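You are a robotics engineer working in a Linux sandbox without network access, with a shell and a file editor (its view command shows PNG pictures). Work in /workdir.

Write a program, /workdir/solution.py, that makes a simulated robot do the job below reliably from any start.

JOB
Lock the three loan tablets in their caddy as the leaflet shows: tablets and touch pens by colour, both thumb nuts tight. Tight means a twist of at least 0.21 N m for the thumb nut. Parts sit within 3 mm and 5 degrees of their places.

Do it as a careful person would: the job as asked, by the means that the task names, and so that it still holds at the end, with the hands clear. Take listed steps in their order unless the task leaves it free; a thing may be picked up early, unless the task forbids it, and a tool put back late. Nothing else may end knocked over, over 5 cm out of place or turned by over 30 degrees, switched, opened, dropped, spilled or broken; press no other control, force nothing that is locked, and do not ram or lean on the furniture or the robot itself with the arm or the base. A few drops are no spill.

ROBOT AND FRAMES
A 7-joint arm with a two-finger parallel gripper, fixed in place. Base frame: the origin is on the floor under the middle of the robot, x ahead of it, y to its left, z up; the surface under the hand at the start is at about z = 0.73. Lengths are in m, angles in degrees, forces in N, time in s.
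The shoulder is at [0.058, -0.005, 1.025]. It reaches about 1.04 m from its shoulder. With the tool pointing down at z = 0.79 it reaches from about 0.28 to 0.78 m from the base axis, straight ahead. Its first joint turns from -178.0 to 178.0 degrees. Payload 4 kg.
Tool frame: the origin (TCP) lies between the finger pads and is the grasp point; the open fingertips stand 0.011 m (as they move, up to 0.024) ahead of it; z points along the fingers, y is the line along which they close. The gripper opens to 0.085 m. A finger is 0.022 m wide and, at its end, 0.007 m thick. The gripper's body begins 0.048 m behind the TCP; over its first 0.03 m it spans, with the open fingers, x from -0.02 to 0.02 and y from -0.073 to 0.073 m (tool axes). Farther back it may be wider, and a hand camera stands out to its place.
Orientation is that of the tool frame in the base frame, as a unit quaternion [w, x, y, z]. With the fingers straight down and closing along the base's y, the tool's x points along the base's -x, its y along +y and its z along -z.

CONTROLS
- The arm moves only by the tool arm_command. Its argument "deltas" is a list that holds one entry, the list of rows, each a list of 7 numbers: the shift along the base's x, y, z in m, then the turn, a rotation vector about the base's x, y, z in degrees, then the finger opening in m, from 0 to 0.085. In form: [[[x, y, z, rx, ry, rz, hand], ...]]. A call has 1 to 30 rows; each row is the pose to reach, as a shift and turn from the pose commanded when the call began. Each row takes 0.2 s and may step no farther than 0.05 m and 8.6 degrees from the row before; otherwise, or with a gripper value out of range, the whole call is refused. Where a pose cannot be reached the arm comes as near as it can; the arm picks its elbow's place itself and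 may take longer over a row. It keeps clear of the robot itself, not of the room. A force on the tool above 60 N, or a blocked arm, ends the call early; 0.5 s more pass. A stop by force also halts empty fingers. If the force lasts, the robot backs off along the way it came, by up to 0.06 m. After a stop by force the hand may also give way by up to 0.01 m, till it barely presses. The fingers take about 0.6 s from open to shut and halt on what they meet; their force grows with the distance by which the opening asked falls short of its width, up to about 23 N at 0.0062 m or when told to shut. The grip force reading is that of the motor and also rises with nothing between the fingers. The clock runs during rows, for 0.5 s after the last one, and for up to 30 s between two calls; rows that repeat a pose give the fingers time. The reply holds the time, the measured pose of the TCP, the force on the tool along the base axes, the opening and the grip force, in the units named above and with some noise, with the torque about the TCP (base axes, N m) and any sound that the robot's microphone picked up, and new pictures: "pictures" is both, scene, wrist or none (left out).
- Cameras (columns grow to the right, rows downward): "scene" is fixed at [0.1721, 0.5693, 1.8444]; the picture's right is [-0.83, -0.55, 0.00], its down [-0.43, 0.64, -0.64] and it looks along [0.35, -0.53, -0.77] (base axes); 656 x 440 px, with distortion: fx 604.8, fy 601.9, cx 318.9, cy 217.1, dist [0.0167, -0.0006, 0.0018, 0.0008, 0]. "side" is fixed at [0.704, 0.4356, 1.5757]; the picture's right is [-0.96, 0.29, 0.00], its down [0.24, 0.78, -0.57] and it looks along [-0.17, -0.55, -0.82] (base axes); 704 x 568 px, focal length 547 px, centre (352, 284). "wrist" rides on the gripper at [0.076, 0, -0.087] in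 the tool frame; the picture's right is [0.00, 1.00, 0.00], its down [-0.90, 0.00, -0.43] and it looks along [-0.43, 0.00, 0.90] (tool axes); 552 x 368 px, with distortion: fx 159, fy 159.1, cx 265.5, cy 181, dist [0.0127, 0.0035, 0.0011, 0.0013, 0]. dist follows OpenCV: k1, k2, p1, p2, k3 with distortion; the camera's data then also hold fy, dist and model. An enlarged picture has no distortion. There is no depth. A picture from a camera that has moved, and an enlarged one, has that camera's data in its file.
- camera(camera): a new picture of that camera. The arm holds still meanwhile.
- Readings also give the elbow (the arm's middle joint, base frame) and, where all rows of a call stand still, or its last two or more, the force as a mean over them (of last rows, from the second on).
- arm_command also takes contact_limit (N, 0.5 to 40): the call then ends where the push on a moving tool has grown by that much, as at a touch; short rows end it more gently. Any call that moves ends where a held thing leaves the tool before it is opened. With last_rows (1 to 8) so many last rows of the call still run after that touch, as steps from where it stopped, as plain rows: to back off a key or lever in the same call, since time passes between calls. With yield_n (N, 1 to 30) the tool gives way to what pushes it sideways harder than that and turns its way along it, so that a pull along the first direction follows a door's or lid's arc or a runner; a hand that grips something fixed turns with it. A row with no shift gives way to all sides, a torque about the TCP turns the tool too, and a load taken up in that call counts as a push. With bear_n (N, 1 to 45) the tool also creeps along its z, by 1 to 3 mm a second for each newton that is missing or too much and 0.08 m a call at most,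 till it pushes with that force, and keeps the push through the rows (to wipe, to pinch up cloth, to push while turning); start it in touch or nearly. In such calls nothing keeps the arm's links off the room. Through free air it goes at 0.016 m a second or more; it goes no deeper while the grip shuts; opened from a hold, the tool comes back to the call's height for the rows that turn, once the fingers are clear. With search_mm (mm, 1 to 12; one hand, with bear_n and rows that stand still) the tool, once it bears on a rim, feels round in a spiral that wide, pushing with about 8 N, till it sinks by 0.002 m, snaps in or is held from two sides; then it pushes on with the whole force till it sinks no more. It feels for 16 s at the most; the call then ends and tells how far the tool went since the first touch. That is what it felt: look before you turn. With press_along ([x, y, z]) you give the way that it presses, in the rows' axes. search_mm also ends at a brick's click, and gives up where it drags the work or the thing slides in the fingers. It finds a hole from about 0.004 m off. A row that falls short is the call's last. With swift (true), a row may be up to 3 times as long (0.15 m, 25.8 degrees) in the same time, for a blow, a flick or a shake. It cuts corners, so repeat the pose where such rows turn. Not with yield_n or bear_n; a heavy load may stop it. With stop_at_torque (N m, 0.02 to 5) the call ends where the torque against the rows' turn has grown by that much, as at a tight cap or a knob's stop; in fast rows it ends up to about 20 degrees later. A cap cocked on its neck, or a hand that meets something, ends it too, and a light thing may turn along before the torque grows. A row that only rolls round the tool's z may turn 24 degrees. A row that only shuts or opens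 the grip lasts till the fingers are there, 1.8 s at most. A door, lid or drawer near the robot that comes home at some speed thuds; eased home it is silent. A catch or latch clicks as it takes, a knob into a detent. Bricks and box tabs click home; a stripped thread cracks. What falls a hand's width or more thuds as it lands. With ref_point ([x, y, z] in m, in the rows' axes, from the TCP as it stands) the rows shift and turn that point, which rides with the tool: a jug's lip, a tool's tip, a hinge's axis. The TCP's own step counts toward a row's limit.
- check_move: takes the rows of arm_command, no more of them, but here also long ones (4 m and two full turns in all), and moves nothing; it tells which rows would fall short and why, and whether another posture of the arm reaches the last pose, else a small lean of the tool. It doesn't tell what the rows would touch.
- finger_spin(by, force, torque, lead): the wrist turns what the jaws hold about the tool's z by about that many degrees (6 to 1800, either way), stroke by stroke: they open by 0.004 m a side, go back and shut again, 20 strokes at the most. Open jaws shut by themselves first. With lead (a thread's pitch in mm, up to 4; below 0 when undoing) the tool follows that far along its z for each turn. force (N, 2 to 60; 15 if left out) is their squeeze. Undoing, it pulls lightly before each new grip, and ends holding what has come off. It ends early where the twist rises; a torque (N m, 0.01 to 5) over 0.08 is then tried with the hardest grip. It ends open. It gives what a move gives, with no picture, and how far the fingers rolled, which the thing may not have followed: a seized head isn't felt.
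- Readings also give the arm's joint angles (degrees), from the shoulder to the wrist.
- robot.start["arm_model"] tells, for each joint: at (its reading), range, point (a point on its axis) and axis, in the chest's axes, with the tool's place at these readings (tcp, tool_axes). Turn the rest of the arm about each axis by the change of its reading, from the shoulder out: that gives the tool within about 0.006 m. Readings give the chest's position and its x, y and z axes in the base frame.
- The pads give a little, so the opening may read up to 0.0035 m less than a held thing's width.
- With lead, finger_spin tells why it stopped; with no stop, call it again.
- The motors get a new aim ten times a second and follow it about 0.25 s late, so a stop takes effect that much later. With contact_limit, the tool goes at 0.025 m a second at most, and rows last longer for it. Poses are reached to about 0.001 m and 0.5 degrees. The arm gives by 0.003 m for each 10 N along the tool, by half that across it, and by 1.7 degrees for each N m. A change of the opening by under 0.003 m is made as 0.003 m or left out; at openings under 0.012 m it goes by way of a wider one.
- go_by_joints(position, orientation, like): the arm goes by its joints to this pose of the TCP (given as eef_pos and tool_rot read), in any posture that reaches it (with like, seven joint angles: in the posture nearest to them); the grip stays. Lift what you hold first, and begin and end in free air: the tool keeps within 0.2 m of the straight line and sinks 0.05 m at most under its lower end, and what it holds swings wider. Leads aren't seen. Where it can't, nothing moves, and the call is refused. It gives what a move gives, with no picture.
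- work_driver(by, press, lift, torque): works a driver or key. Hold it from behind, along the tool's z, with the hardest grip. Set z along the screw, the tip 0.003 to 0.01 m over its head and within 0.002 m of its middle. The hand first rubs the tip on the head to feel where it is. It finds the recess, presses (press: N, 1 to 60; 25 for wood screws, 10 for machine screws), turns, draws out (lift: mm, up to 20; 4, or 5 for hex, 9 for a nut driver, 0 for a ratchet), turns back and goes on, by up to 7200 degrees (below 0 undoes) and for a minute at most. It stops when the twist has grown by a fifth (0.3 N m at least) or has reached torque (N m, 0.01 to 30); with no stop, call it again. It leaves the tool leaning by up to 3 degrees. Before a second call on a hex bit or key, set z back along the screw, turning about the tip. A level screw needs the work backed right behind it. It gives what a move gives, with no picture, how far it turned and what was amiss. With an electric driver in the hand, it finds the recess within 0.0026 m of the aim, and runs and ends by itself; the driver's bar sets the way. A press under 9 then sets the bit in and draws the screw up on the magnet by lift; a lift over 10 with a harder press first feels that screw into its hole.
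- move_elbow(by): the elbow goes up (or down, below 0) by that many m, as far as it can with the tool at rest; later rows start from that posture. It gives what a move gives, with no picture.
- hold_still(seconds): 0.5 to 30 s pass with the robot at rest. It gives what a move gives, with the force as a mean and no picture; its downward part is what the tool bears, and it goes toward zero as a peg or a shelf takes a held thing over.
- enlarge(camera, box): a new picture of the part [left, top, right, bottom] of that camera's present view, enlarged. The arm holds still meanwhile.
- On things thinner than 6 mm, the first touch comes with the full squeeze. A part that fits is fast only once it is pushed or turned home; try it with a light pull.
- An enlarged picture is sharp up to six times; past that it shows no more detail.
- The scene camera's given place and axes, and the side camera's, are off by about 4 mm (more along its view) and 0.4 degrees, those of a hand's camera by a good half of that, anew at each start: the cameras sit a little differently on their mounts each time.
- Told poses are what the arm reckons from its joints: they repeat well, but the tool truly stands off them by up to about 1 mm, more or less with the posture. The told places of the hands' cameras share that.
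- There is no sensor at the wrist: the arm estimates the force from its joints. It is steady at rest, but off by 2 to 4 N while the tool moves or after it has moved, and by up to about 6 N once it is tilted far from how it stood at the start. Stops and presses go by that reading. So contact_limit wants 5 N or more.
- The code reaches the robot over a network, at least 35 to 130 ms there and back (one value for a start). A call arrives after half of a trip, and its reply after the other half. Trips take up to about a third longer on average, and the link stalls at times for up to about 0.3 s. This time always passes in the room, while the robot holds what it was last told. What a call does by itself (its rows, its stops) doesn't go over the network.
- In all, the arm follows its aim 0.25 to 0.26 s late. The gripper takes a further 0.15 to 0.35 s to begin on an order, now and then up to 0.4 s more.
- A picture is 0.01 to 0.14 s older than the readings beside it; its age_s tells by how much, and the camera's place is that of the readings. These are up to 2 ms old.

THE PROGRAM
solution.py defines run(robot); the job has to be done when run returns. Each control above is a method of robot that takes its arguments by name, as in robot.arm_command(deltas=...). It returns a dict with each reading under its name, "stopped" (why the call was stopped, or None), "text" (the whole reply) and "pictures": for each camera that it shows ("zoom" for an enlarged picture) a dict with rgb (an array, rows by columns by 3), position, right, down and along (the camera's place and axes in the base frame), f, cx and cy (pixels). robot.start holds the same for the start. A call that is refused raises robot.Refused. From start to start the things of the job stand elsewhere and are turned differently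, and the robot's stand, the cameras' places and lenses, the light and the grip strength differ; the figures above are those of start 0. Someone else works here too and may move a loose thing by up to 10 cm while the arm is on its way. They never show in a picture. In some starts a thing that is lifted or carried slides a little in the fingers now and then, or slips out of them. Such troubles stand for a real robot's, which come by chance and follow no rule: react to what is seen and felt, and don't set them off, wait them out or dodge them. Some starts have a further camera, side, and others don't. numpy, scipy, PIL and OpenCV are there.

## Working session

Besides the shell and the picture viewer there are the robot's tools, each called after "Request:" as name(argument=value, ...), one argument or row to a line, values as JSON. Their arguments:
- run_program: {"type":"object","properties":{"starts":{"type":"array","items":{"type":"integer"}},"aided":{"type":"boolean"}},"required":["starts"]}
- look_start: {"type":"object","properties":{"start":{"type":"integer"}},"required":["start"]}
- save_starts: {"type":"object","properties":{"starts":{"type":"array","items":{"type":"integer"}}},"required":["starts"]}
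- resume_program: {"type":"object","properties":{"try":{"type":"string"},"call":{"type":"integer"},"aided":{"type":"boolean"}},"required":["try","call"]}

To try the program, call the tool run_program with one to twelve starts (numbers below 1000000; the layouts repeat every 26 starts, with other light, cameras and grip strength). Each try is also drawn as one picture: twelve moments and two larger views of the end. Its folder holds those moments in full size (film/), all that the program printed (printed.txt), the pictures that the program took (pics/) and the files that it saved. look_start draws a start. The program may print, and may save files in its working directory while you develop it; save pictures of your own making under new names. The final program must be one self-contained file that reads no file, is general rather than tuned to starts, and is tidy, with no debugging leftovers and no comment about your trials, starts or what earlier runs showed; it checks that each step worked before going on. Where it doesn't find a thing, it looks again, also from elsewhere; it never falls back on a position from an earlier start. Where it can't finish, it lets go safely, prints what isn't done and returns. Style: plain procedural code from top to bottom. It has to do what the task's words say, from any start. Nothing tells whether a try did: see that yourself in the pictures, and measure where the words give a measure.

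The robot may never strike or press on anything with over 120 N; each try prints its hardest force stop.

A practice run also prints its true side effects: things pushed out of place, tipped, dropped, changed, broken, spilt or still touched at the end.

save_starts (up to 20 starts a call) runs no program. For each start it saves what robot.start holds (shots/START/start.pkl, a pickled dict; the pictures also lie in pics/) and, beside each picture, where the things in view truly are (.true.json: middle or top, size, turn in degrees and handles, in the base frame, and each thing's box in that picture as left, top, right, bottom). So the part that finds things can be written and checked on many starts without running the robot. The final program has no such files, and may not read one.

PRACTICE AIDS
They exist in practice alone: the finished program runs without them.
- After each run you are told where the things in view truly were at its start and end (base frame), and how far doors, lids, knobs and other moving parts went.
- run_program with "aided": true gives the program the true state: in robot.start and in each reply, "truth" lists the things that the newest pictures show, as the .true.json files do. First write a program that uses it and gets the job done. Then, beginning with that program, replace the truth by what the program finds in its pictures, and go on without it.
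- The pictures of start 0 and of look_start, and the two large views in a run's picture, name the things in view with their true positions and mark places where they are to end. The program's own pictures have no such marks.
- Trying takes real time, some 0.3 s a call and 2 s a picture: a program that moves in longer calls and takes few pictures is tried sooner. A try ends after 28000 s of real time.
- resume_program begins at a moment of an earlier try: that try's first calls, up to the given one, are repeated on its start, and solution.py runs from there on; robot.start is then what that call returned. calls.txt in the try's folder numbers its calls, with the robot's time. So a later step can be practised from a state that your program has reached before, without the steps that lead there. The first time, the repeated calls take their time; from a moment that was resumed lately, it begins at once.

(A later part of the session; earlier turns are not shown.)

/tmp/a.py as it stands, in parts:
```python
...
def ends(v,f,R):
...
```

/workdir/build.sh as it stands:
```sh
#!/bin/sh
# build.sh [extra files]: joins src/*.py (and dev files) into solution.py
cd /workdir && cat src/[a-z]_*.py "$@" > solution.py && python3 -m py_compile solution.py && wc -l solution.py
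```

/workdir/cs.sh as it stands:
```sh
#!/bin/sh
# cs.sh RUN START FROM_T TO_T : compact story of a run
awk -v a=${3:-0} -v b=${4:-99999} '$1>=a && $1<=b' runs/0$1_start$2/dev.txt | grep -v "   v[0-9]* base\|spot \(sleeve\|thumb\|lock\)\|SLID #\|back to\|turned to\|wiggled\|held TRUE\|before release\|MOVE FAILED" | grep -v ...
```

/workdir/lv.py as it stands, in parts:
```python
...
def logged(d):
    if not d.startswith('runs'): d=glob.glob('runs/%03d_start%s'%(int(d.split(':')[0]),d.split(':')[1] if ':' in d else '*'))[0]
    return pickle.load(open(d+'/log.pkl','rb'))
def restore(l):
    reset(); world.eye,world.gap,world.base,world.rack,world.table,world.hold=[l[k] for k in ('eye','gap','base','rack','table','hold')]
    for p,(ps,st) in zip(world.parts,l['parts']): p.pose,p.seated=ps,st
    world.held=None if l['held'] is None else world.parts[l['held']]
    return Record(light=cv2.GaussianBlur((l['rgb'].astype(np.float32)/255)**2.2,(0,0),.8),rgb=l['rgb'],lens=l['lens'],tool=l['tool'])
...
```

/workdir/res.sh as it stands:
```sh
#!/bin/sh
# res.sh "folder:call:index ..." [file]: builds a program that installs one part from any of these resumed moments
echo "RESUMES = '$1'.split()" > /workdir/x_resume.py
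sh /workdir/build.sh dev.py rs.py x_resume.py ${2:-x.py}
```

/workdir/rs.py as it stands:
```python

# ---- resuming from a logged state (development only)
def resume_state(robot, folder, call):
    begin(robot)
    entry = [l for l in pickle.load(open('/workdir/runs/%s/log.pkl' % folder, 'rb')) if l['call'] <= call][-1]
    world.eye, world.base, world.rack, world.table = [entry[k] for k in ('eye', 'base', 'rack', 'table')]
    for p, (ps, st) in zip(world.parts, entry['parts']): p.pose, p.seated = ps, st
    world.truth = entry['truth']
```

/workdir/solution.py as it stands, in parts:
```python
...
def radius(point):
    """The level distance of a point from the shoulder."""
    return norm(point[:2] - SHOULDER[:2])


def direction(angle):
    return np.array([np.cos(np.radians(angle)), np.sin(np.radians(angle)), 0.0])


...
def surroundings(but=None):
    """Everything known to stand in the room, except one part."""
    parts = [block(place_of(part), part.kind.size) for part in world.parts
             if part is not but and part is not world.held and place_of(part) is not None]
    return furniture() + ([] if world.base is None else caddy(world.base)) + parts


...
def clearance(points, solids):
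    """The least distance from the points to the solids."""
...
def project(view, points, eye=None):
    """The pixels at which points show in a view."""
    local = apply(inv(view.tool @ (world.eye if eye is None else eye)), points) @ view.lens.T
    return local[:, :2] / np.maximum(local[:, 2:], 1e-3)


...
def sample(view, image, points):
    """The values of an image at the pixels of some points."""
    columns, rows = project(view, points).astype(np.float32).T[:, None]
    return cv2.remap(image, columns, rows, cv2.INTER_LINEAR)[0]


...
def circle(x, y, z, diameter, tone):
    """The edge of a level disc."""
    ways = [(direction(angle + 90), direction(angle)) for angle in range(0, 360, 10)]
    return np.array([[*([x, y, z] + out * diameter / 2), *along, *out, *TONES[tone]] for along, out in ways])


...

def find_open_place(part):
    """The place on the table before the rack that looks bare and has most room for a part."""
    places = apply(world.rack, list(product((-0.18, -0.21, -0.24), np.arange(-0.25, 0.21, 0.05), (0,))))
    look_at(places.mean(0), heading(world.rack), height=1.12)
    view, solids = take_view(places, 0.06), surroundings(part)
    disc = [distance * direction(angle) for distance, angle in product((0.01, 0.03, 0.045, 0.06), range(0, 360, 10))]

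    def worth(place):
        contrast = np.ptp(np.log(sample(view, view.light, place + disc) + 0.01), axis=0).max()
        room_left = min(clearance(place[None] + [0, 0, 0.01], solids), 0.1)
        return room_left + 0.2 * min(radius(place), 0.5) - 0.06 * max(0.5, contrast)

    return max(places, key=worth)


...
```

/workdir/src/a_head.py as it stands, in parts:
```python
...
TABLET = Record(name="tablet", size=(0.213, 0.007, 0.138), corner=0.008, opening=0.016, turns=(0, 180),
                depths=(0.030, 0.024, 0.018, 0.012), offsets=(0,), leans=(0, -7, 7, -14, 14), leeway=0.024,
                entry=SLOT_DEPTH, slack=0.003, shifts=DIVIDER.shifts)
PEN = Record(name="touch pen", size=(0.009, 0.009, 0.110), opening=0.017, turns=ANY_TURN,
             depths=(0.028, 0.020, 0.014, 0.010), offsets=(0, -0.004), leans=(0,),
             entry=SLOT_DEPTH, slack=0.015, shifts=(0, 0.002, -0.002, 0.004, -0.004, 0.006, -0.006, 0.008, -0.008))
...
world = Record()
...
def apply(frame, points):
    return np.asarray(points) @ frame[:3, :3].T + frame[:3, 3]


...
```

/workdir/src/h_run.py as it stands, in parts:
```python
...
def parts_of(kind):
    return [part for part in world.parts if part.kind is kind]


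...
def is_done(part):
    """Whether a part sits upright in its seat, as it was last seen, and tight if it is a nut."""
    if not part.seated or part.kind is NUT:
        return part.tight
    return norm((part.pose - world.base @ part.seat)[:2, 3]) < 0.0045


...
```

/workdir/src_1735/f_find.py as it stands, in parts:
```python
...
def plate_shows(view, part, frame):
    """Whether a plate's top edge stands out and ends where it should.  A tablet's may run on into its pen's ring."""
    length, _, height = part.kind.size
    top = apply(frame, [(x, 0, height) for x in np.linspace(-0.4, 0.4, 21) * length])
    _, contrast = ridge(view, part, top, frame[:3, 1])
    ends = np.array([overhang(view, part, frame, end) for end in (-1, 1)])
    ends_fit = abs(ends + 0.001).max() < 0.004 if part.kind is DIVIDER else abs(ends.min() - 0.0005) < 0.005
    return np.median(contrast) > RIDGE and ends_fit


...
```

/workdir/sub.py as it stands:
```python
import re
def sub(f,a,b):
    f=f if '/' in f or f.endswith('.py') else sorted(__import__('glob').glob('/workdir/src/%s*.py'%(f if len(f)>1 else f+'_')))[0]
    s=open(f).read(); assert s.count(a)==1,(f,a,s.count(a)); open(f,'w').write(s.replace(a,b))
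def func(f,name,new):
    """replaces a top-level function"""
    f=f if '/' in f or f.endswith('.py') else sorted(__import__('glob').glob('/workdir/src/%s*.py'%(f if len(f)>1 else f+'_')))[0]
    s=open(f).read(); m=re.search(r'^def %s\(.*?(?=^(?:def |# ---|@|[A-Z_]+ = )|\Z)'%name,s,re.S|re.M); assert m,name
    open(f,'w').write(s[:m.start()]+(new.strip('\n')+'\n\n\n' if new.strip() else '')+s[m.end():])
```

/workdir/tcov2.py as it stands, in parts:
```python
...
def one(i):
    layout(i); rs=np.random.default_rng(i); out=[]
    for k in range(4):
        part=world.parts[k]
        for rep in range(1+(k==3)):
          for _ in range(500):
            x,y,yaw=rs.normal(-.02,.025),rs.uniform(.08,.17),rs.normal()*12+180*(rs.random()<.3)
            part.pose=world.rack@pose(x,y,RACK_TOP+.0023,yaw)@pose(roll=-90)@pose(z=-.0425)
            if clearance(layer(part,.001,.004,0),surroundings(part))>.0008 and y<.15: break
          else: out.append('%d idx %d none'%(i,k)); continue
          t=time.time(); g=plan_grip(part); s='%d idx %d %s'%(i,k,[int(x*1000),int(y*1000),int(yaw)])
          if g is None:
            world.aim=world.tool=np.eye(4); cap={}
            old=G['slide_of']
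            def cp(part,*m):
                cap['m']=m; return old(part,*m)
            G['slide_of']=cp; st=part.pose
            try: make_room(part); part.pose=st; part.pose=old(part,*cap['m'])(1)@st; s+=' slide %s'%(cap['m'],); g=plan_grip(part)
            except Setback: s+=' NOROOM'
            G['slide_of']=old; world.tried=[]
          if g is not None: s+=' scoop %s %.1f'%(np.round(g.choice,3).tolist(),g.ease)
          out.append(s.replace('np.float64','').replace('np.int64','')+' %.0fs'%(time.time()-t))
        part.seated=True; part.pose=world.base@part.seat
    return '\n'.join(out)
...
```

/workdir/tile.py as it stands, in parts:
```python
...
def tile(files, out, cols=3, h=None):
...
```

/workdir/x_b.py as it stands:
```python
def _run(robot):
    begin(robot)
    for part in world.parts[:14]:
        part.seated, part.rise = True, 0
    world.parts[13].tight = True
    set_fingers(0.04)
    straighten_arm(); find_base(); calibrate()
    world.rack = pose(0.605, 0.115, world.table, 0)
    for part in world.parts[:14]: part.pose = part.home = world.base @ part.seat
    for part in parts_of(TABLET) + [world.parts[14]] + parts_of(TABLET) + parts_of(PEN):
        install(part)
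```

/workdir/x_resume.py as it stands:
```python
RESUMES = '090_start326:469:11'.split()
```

View /workdir/pics/t.png

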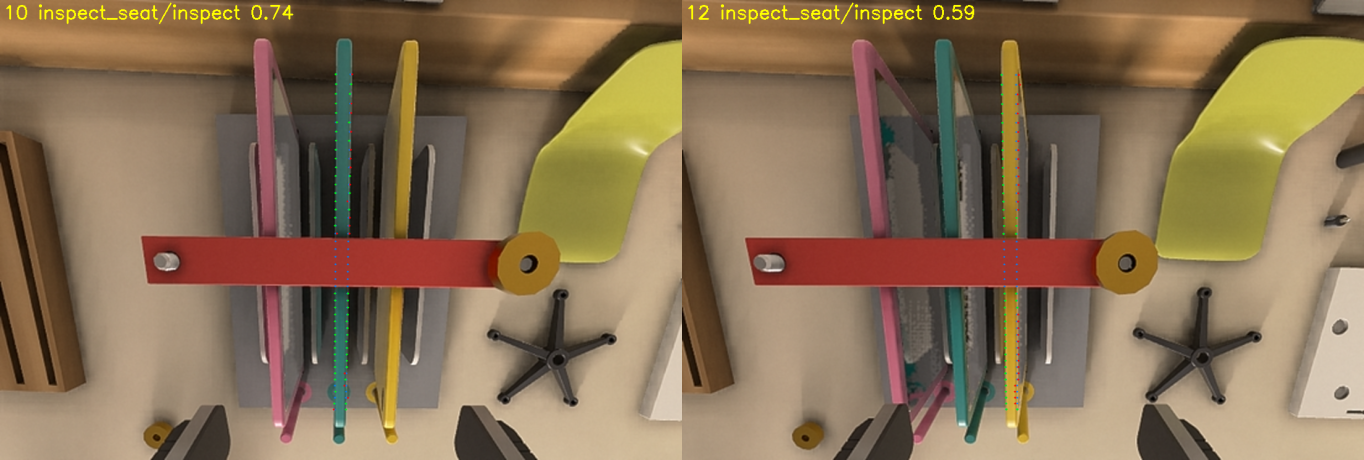

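```bash
cd /workdir && python3 - <<'EOF'
from sub import *
sub('f_find', '''    """Whether a plate's top edge stands out and ends where it should.  A tablet's may run on into its pen's ring."""''',
 '''    """Whether a plate's top edge stands out and ends where it should.  One end of a tablet may blend with its pen."""''')
sub('f_find', "else abs(ends.min() - 0.0005) < 0.005", "else abs(ends - 0.0005).min() < 0.005")
sub('h_run', """    return norm((part.pose - world.base @ part.seat)[:2, 3]) < 0.0045
""", """    top = (0, 0, part.kind.size[2])
    return norm((apply(part.pose, top) - apply(world.base @ part.seat, top))[:2]) < 0.0045
""")
sub('/workdir/x_b.py', "parts_of(TABLET) + [world.parts[14]] + parts_of(TABLET) + parts_of(PEN)", "parts_of(TABLET) + parts_of(TABLET)")
EOF
awk 'length > 120' src/*.py; sh build.sh dev.py x_b.py
```

```text
2277 solution.py
```

Request:
resume_program(
  try="089_start326",
  call=565,
  aided=true,
)

```text
start 326: the program ran to its end; ended at 1588 s after 49 calls; force stops 0; side effects: none; picture: runs/096_start326/film.png
truly, at the start (base frame, m): caddy base middle [0.619, -0.227, 0.815], turned -85.0 degrees; loan tablet middle [0.605, 0.083, 0.803], turned -90.0 degrees; loan tablet middle [0.605, 0.115, 0.803], turned -90.0 degrees; loan tablet middle [0.605, 0.148, 0.803], turned -90.0 degrees; divider middle [0.605, 0.18, 0.776], turned -90.0 degrees; divider middle [0.605, 0.207, 0.776], turned -90.0 degrees; divider middle [0.605, 0.234, 0.776], turned -90.0 degrees; divider middle [0.605, 0.261, 0.776], turned -90.0 degrees; touch pen middle [0.63, 0.32, 0.789], turned -90.0 degrees; touch pen middle [0.67, 0.32, 0.789], turned -90.0 degrees; touch pen middle [0.71, 0.32, 0.789], turned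 -90.0 degrees; lock bar middle [0.347, -0.109, 0.736], turned -105.0 degrees; spacer sleeve middle [0.46, 0.092, 0.748], turned 105.0 degrees; spacer sleeve middle [0.76, 0.302, 0.748], turned -162.0 degrees; thumb nut middle [0.431, -0.007, 0.737], turned 101.0 degrees; thumb nut middle [0.615, -0.001, 0.737], turned 102.0 degrees
truly, at the end (base frame, m): caddy base middle [0.612, -0.205, 0.815], turned -88.0 degrees; loan tablet middle [0.626, -0.204, 0.805], turned -88.0 degrees; loan tablet middle [0.627, -0.244, 0.805], turned -88.0 degrees; loan tablet middle [0.625, -0.164, 0.805], turned -88.0 degrees; divider middle [0.626, -0.184, 0.778], turned -88.0 degrees; divider middle [0.627, -0.224, 0.778], turned -88.0 degrees; divider middle [0.625, -0.144, 0.778], turned -88.0 degrees; divider middle [0.628, -0.264, 0.778], turned -88.0 degrees; touch pen middle [0.5, -0.248, 0.791], turned -119.0 degrees; touch pen middle [0.497, -0.167, 0.791], turned -134.0 degrees; touch pen middle [0.498, -0.208, 0.791], turned -119.0 degrees; lock bar middle [0.626, -0.204, 0.882], turned -89.0 degrees; spacer sleeve middle [0.629, -0.292, 0.858], turned 9.0 degrees; spacer sleeve middle [0.624, -0.116, 0.858], turned 15.0 degrees; thumb nut middle [0.431, -0.007, 0.737], turned 101.0 degrees; thumb nut middle [0.629, -0.292, 0.895], turned 82.0 degrees
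```

```bash
cd /workdir && sed 's/np.float64//g' runs/096_start326/dev.txt | grep -v "turned to" | cut -c1-170 | head -60; sh res.sh "090_start326:469:11"
```

```text
1520.2    v0 spot base 0.90
1527.3    v1 base [ 2.1 -0.3  1.7 -0.1] 0.92
1527.3 base [ 624.9 -204.3  756. ] 1.7 cpu 2.8
1547.7 calibrated [-2.5 -1.9  1.9] [0.1, 0.19, -0.14] f 0.94% table -0.4 cpu 2.9
1547.7 INSTALL tablet pink [ 0. 40.] call 18
1553.6    v7 base [ 0.1  0.1 -0.2 -0. ] 0.96
1553.6    v8 tablet [0. 0. 0. 0.] 0.92 TRUE [ 0.1 -1.4  0.4] tilt 0
1553.6 INSTALL tablet teal [0. 0.] call 21
1555.8    v9 base [ 0.2 -0.1 -0.2  0. ] 0.95
1555.8    v10 tablet [-0.   0.   0.   0.1] 0.75 TRUE [-0.4 -1.3  0.4] tilt 0
1555.8 INSTALL tablet yellow [  0. -40.] call 24
1558.0    v11 base [-0.1  0.3 -0.1 -0. ] 0.90
1558.0    v12 tablet [-0.1  3.2  0.   3.7] 0.16 TRUE [-0.4 -0.7  0.4] tilt 4
1558.0    v12 tablet [-0.1  7.3  0.  -0.3] 0.62 TRUE [-0.3 -4.9  0.4] tilt 4
1558.0   grip (0, 0.03, -0.04, 0) 0 0 ease 4.0
1562.6    v13 tablet [-0.   0.4  0.   0.1] 0.72 TRUE [-0.3 -5.2  0.4] tilt 4
1570.6   taken gap 0.0076 hold [-0.2  0.  -0.4] F 23.9 call 33
1572.6    lowered, left 0.6 [-0.   1.4] F [-0.1, -2.7, -0.8] call 34
1572.6    before release TRUE [-0.6 -0.6  0.4] tilt 1
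1578.2    after release TRUE [-0.6 -1.6  0.4] tilt 0
1579.9    v14 base [-0.   0.   0.1 -0. ] 0.95
1579.9    v15 tablet [ 0.  -0.1  0.  -0.1] 0.91 TRUE [-0.6 -1.5  0.4] tilt 0
1579.9 INSTALL tablet pink [ 0. 40.] call 40
1582.5    v16 base [-0.  -0.3 -0.1 -0. ] 0.96
1582.5    v17 tablet [0. 0. 0. 0.] 0.92 TRUE [-0.  -1.3  0.4] tilt 0
1582.5 INSTALL tablet teal [0. 0.] call 43
1584.7    v18 base [0.  0.4 0.  0. ] 0.94
1584.7    v19 tablet [-0.   0.   0.   0.2] 0.71 TRUE [-0.3 -1.7  0.4] tilt 0
1584.7 INSTALL tablet yellow [  0. -40.] call 46
1586.9    v20 base [-0.  -0.1 -0.1  0. ] 0.98
1586.9    v21 tablet [ 0. -0.  0.  0.] 0.89 TRUE [-0.6 -1.5  0.4] tilt 0
1586.9 END
2289 solution.py
```

Request:
resume_program(
  try="090_start326",
  call=469,
  aided=true,
)

```text
start 326: the program ran to its end; ended at 1707 s after 139 calls; force stops 0; side effects: none; picture: runs/097_start326/film.png
truly, at the start (base frame, m): caddy base middle [0.619, -0.227, 0.815], turned -85.0 degrees; loan tablet middle [0.605, 0.083, 0.803], turned -90.0 degrees; loan tablet middle [0.605, 0.115, 0.803], turned -90.0 degrees; loan tablet middle [0.605, 0.148, 0.803], turned -90.0 degrees; divider middle [0.605, 0.18, 0.776], turned -90.0 degrees; divider middle [0.605, 0.207, 0.776], turned -90.0 degrees; divider middle [0.605, 0.234, 0.776], turned -90.0 degrees; divider middle [0.605, 0.261, 0.776], turned -90.0 degrees; touch pen middle [0.63, 0.32, 0.789], turned -90.0 degrees; touch pen middle [0.67, 0.32, 0.789], turned -90.0 degrees; touch pen middle [0.71, 0.32, 0.789], turned -90.0 degrees; lock bar middle [0.347, -0.109, 0.736], turned -105.0 degrees; spacer sleeve middle [0.46, 0.092, 0.748], turned 105.0 degrees; spacer sleeve middle [0.76, 0.302,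 0.748], turned -162.0 degrees; thumb nut middle [0.431, -0.007, 0.737], turned 101.0 degrees; thumb nut middle [0.615, -0.001, 0.737], turned 102.0 degrees
truly, at the end (base frame, m): caddy base middle [0.617, -0.227, 0.815], turned -85.0 degrees; loan tablet middle [0.63, -0.225, 0.805], turned -85.0 degrees; loan tablet middle [0.635, -0.265, 0.805], turned -85.0 degrees; loan tablet middle [0.628, -0.186, 0.805], turned -85.0 degrees; divider middle [0.629, -0.206, 0.778], turned -85.0 degrees; divider middle [0.633, -0.246, 0.778], turned -85.0 degrees; divider middle [0.626, -0.166, 0.778], turned -85.0 degrees; divider middle [0.636, -0.286, 0.778], turned -85.0 degrees; touch pen middle [0.506, -0.276, 0.791], turned -115.0 degrees; touch pen middle [0.5, -0.197, 0.791], turned -130.0 degrees; touch pen middle [0.503, -0.236, 0.791], turned -115.0 degrees; lock bar middle [0.347, -0.109, 0.736], turned -105.0 degrees; spacer sleeve middle [0.639, -0.314, 0.858], turned 64.0 degrees; spacer sleeve middle [0.623, -0.138, 0.858], turned -18.0 degrees; thumb nut middle [0.431, -0.007, 0.737], turned 101.0 degrees; thumb nut middle [0.615, -0.001, 0.737], turned 102.0 degrees
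installed 139
```

```bash
cd /workdir && export OMP_NUM_THREADS=1 && sh cs.sh 97 326 0 100000 | cut -c1-160 | head -20; cat > tC.py <<'EOF'
from lv import *
L = logged('runs/097_start326'); ims = []
for n, l in enumerate(L):
    if 'find_open_place' in l['tag']:
        view = restore(l); part = world.parts[11]
        places = apply(world.rack, list(product((-0.18, -0.21, -0.24), np.arange(-0.25, 0.21, 0.05), (0,))))
        disc = [distance * direction(angle) for distance, angle in product((0.01, 0.03, 0.045, 0.06), range(0, 360, 10))]
        im = cv2.resize(view.rgb[:, :, ::-1], None, fx=2, fy=2); W = []
        for place in places:
            contrast = np.ptp(np.log(sample(view, view.light, place + disc) + 0.01), axis=0).max()
            W.append(min(clearance(place[None] + [0, 0, 0.01], surroundings(part)), 0.1) + 0.2 * min(radius(place), 0.5) - 0.06 * max(0.5, contrast))
            u, v = (2 * project(view, place[None])[0]).astype(int); cv2.putText(im, '%.1f' % contrast, (int(u) - 12, int(v)), 0, 0.5, (0, 0, 255), 1)
        u, v = (2 * project(view, places[np.argmax(W)][None])[0]).astype(int); cv2.circle(im, (int(u), int(v)), 25, (0, 255, 0), 2)
        ims.append(im)
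tile(ims[:2], 'pics/t.png', 2, 460)
EOF
python3 tC.py; sh build.sh; md5sum solution.py; cp solution.py final_1950.py; python3 -m pyflakes solution.py 2>&1 | head
```

```text
 0.0 INSTALL sleeve None [ 0. 88.] call 1
1441.1 v18 spot stray [([-317, 427, 0], 0.44), ([-319, 384, 14], 0.39), ([-318, 429, 13], 0.38)] cpu 34.6
1483.9 v22 stray sleeve [-318.6 429. 20.6] axis [-2. -2.2 57.2] 0.31 0.31 TRUE [ 474.8 -334. -16.6] tilt 90
1496.7 v26 stray sleeve [-318.5 384.3 20.2] axis [-2.2 -1.4 57.2] 0.36 0.36 TRUE [ 474.4 -289.2 -23.8] tilt 90
1518.3 v30 spot stray [([155, 96, 8], 0.7), ([155, 96, 8], 0.69), ([155, 96, 8], 0.69)] cpu 32.0
1561.4 v34 stray sleeve [156. 96.1 8. ] axis [ 5. -57.1 -0.9] 0.84 0.84 TRUE [-0.1 0.3 1. ] tilt 90
1566.3 grip (0, 0.02, 0, 0) 0 None ease 3.7
1583.5 taken gap 0.0172 hold [-0.2 0. 0.1] F 23.6 call 97
1590.9 PUT BACK
1612.6 lowered, left 0.3 [-0.3 0.3] F [0.3, -0.5, 0.6] call 104
1634.3 v39 stray sleeve [-239.4 99.7 8.5] axis [ 32.8 -47. 1.7] 0.86 0.86 TRUE [0.4 0.5 0.4] tilt 90
1638.4 grip ((45.0), 0.03, (-0.005478174593052026), 0) 0 270 ease 3.5
1654.1 taken gap 0.0164 hold [-0.5 0. 0.5] F 23.9 call 122
1674.0 lowered, left 0.0 [0.1 0. ] F [1.4, -0.1, -1.3] call 129
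1683.0 #131 arm_command ["stopped in row 9: the force on the tool changed by as much as was asked; 
1683.0 lowered, left 48.1 [ 0.8 -0.2] F [1.3, -0.5, -1.1] call 131
1695.3 #133 arm_command ["stopped in row 25: the force on the tool changed by as much as was asked; 
1695.3 lowered, left 0.0 [ 0.8 -0. ] F [2.7, -1.5, -1.0] call 133
1700.9 after release TRUE [ 0.5 -1.3 0.1] tilt 0
1706.2 v46 sleeve [-0.1 0. 0. -0. ] 1.00 TRUE [-0.2 -1.4 0.1] tilt 0
2134 solution.py
c6ee304075eab4cff9296a1d5eccf4de  solution.py
python3.13: No module named pyflakes
```

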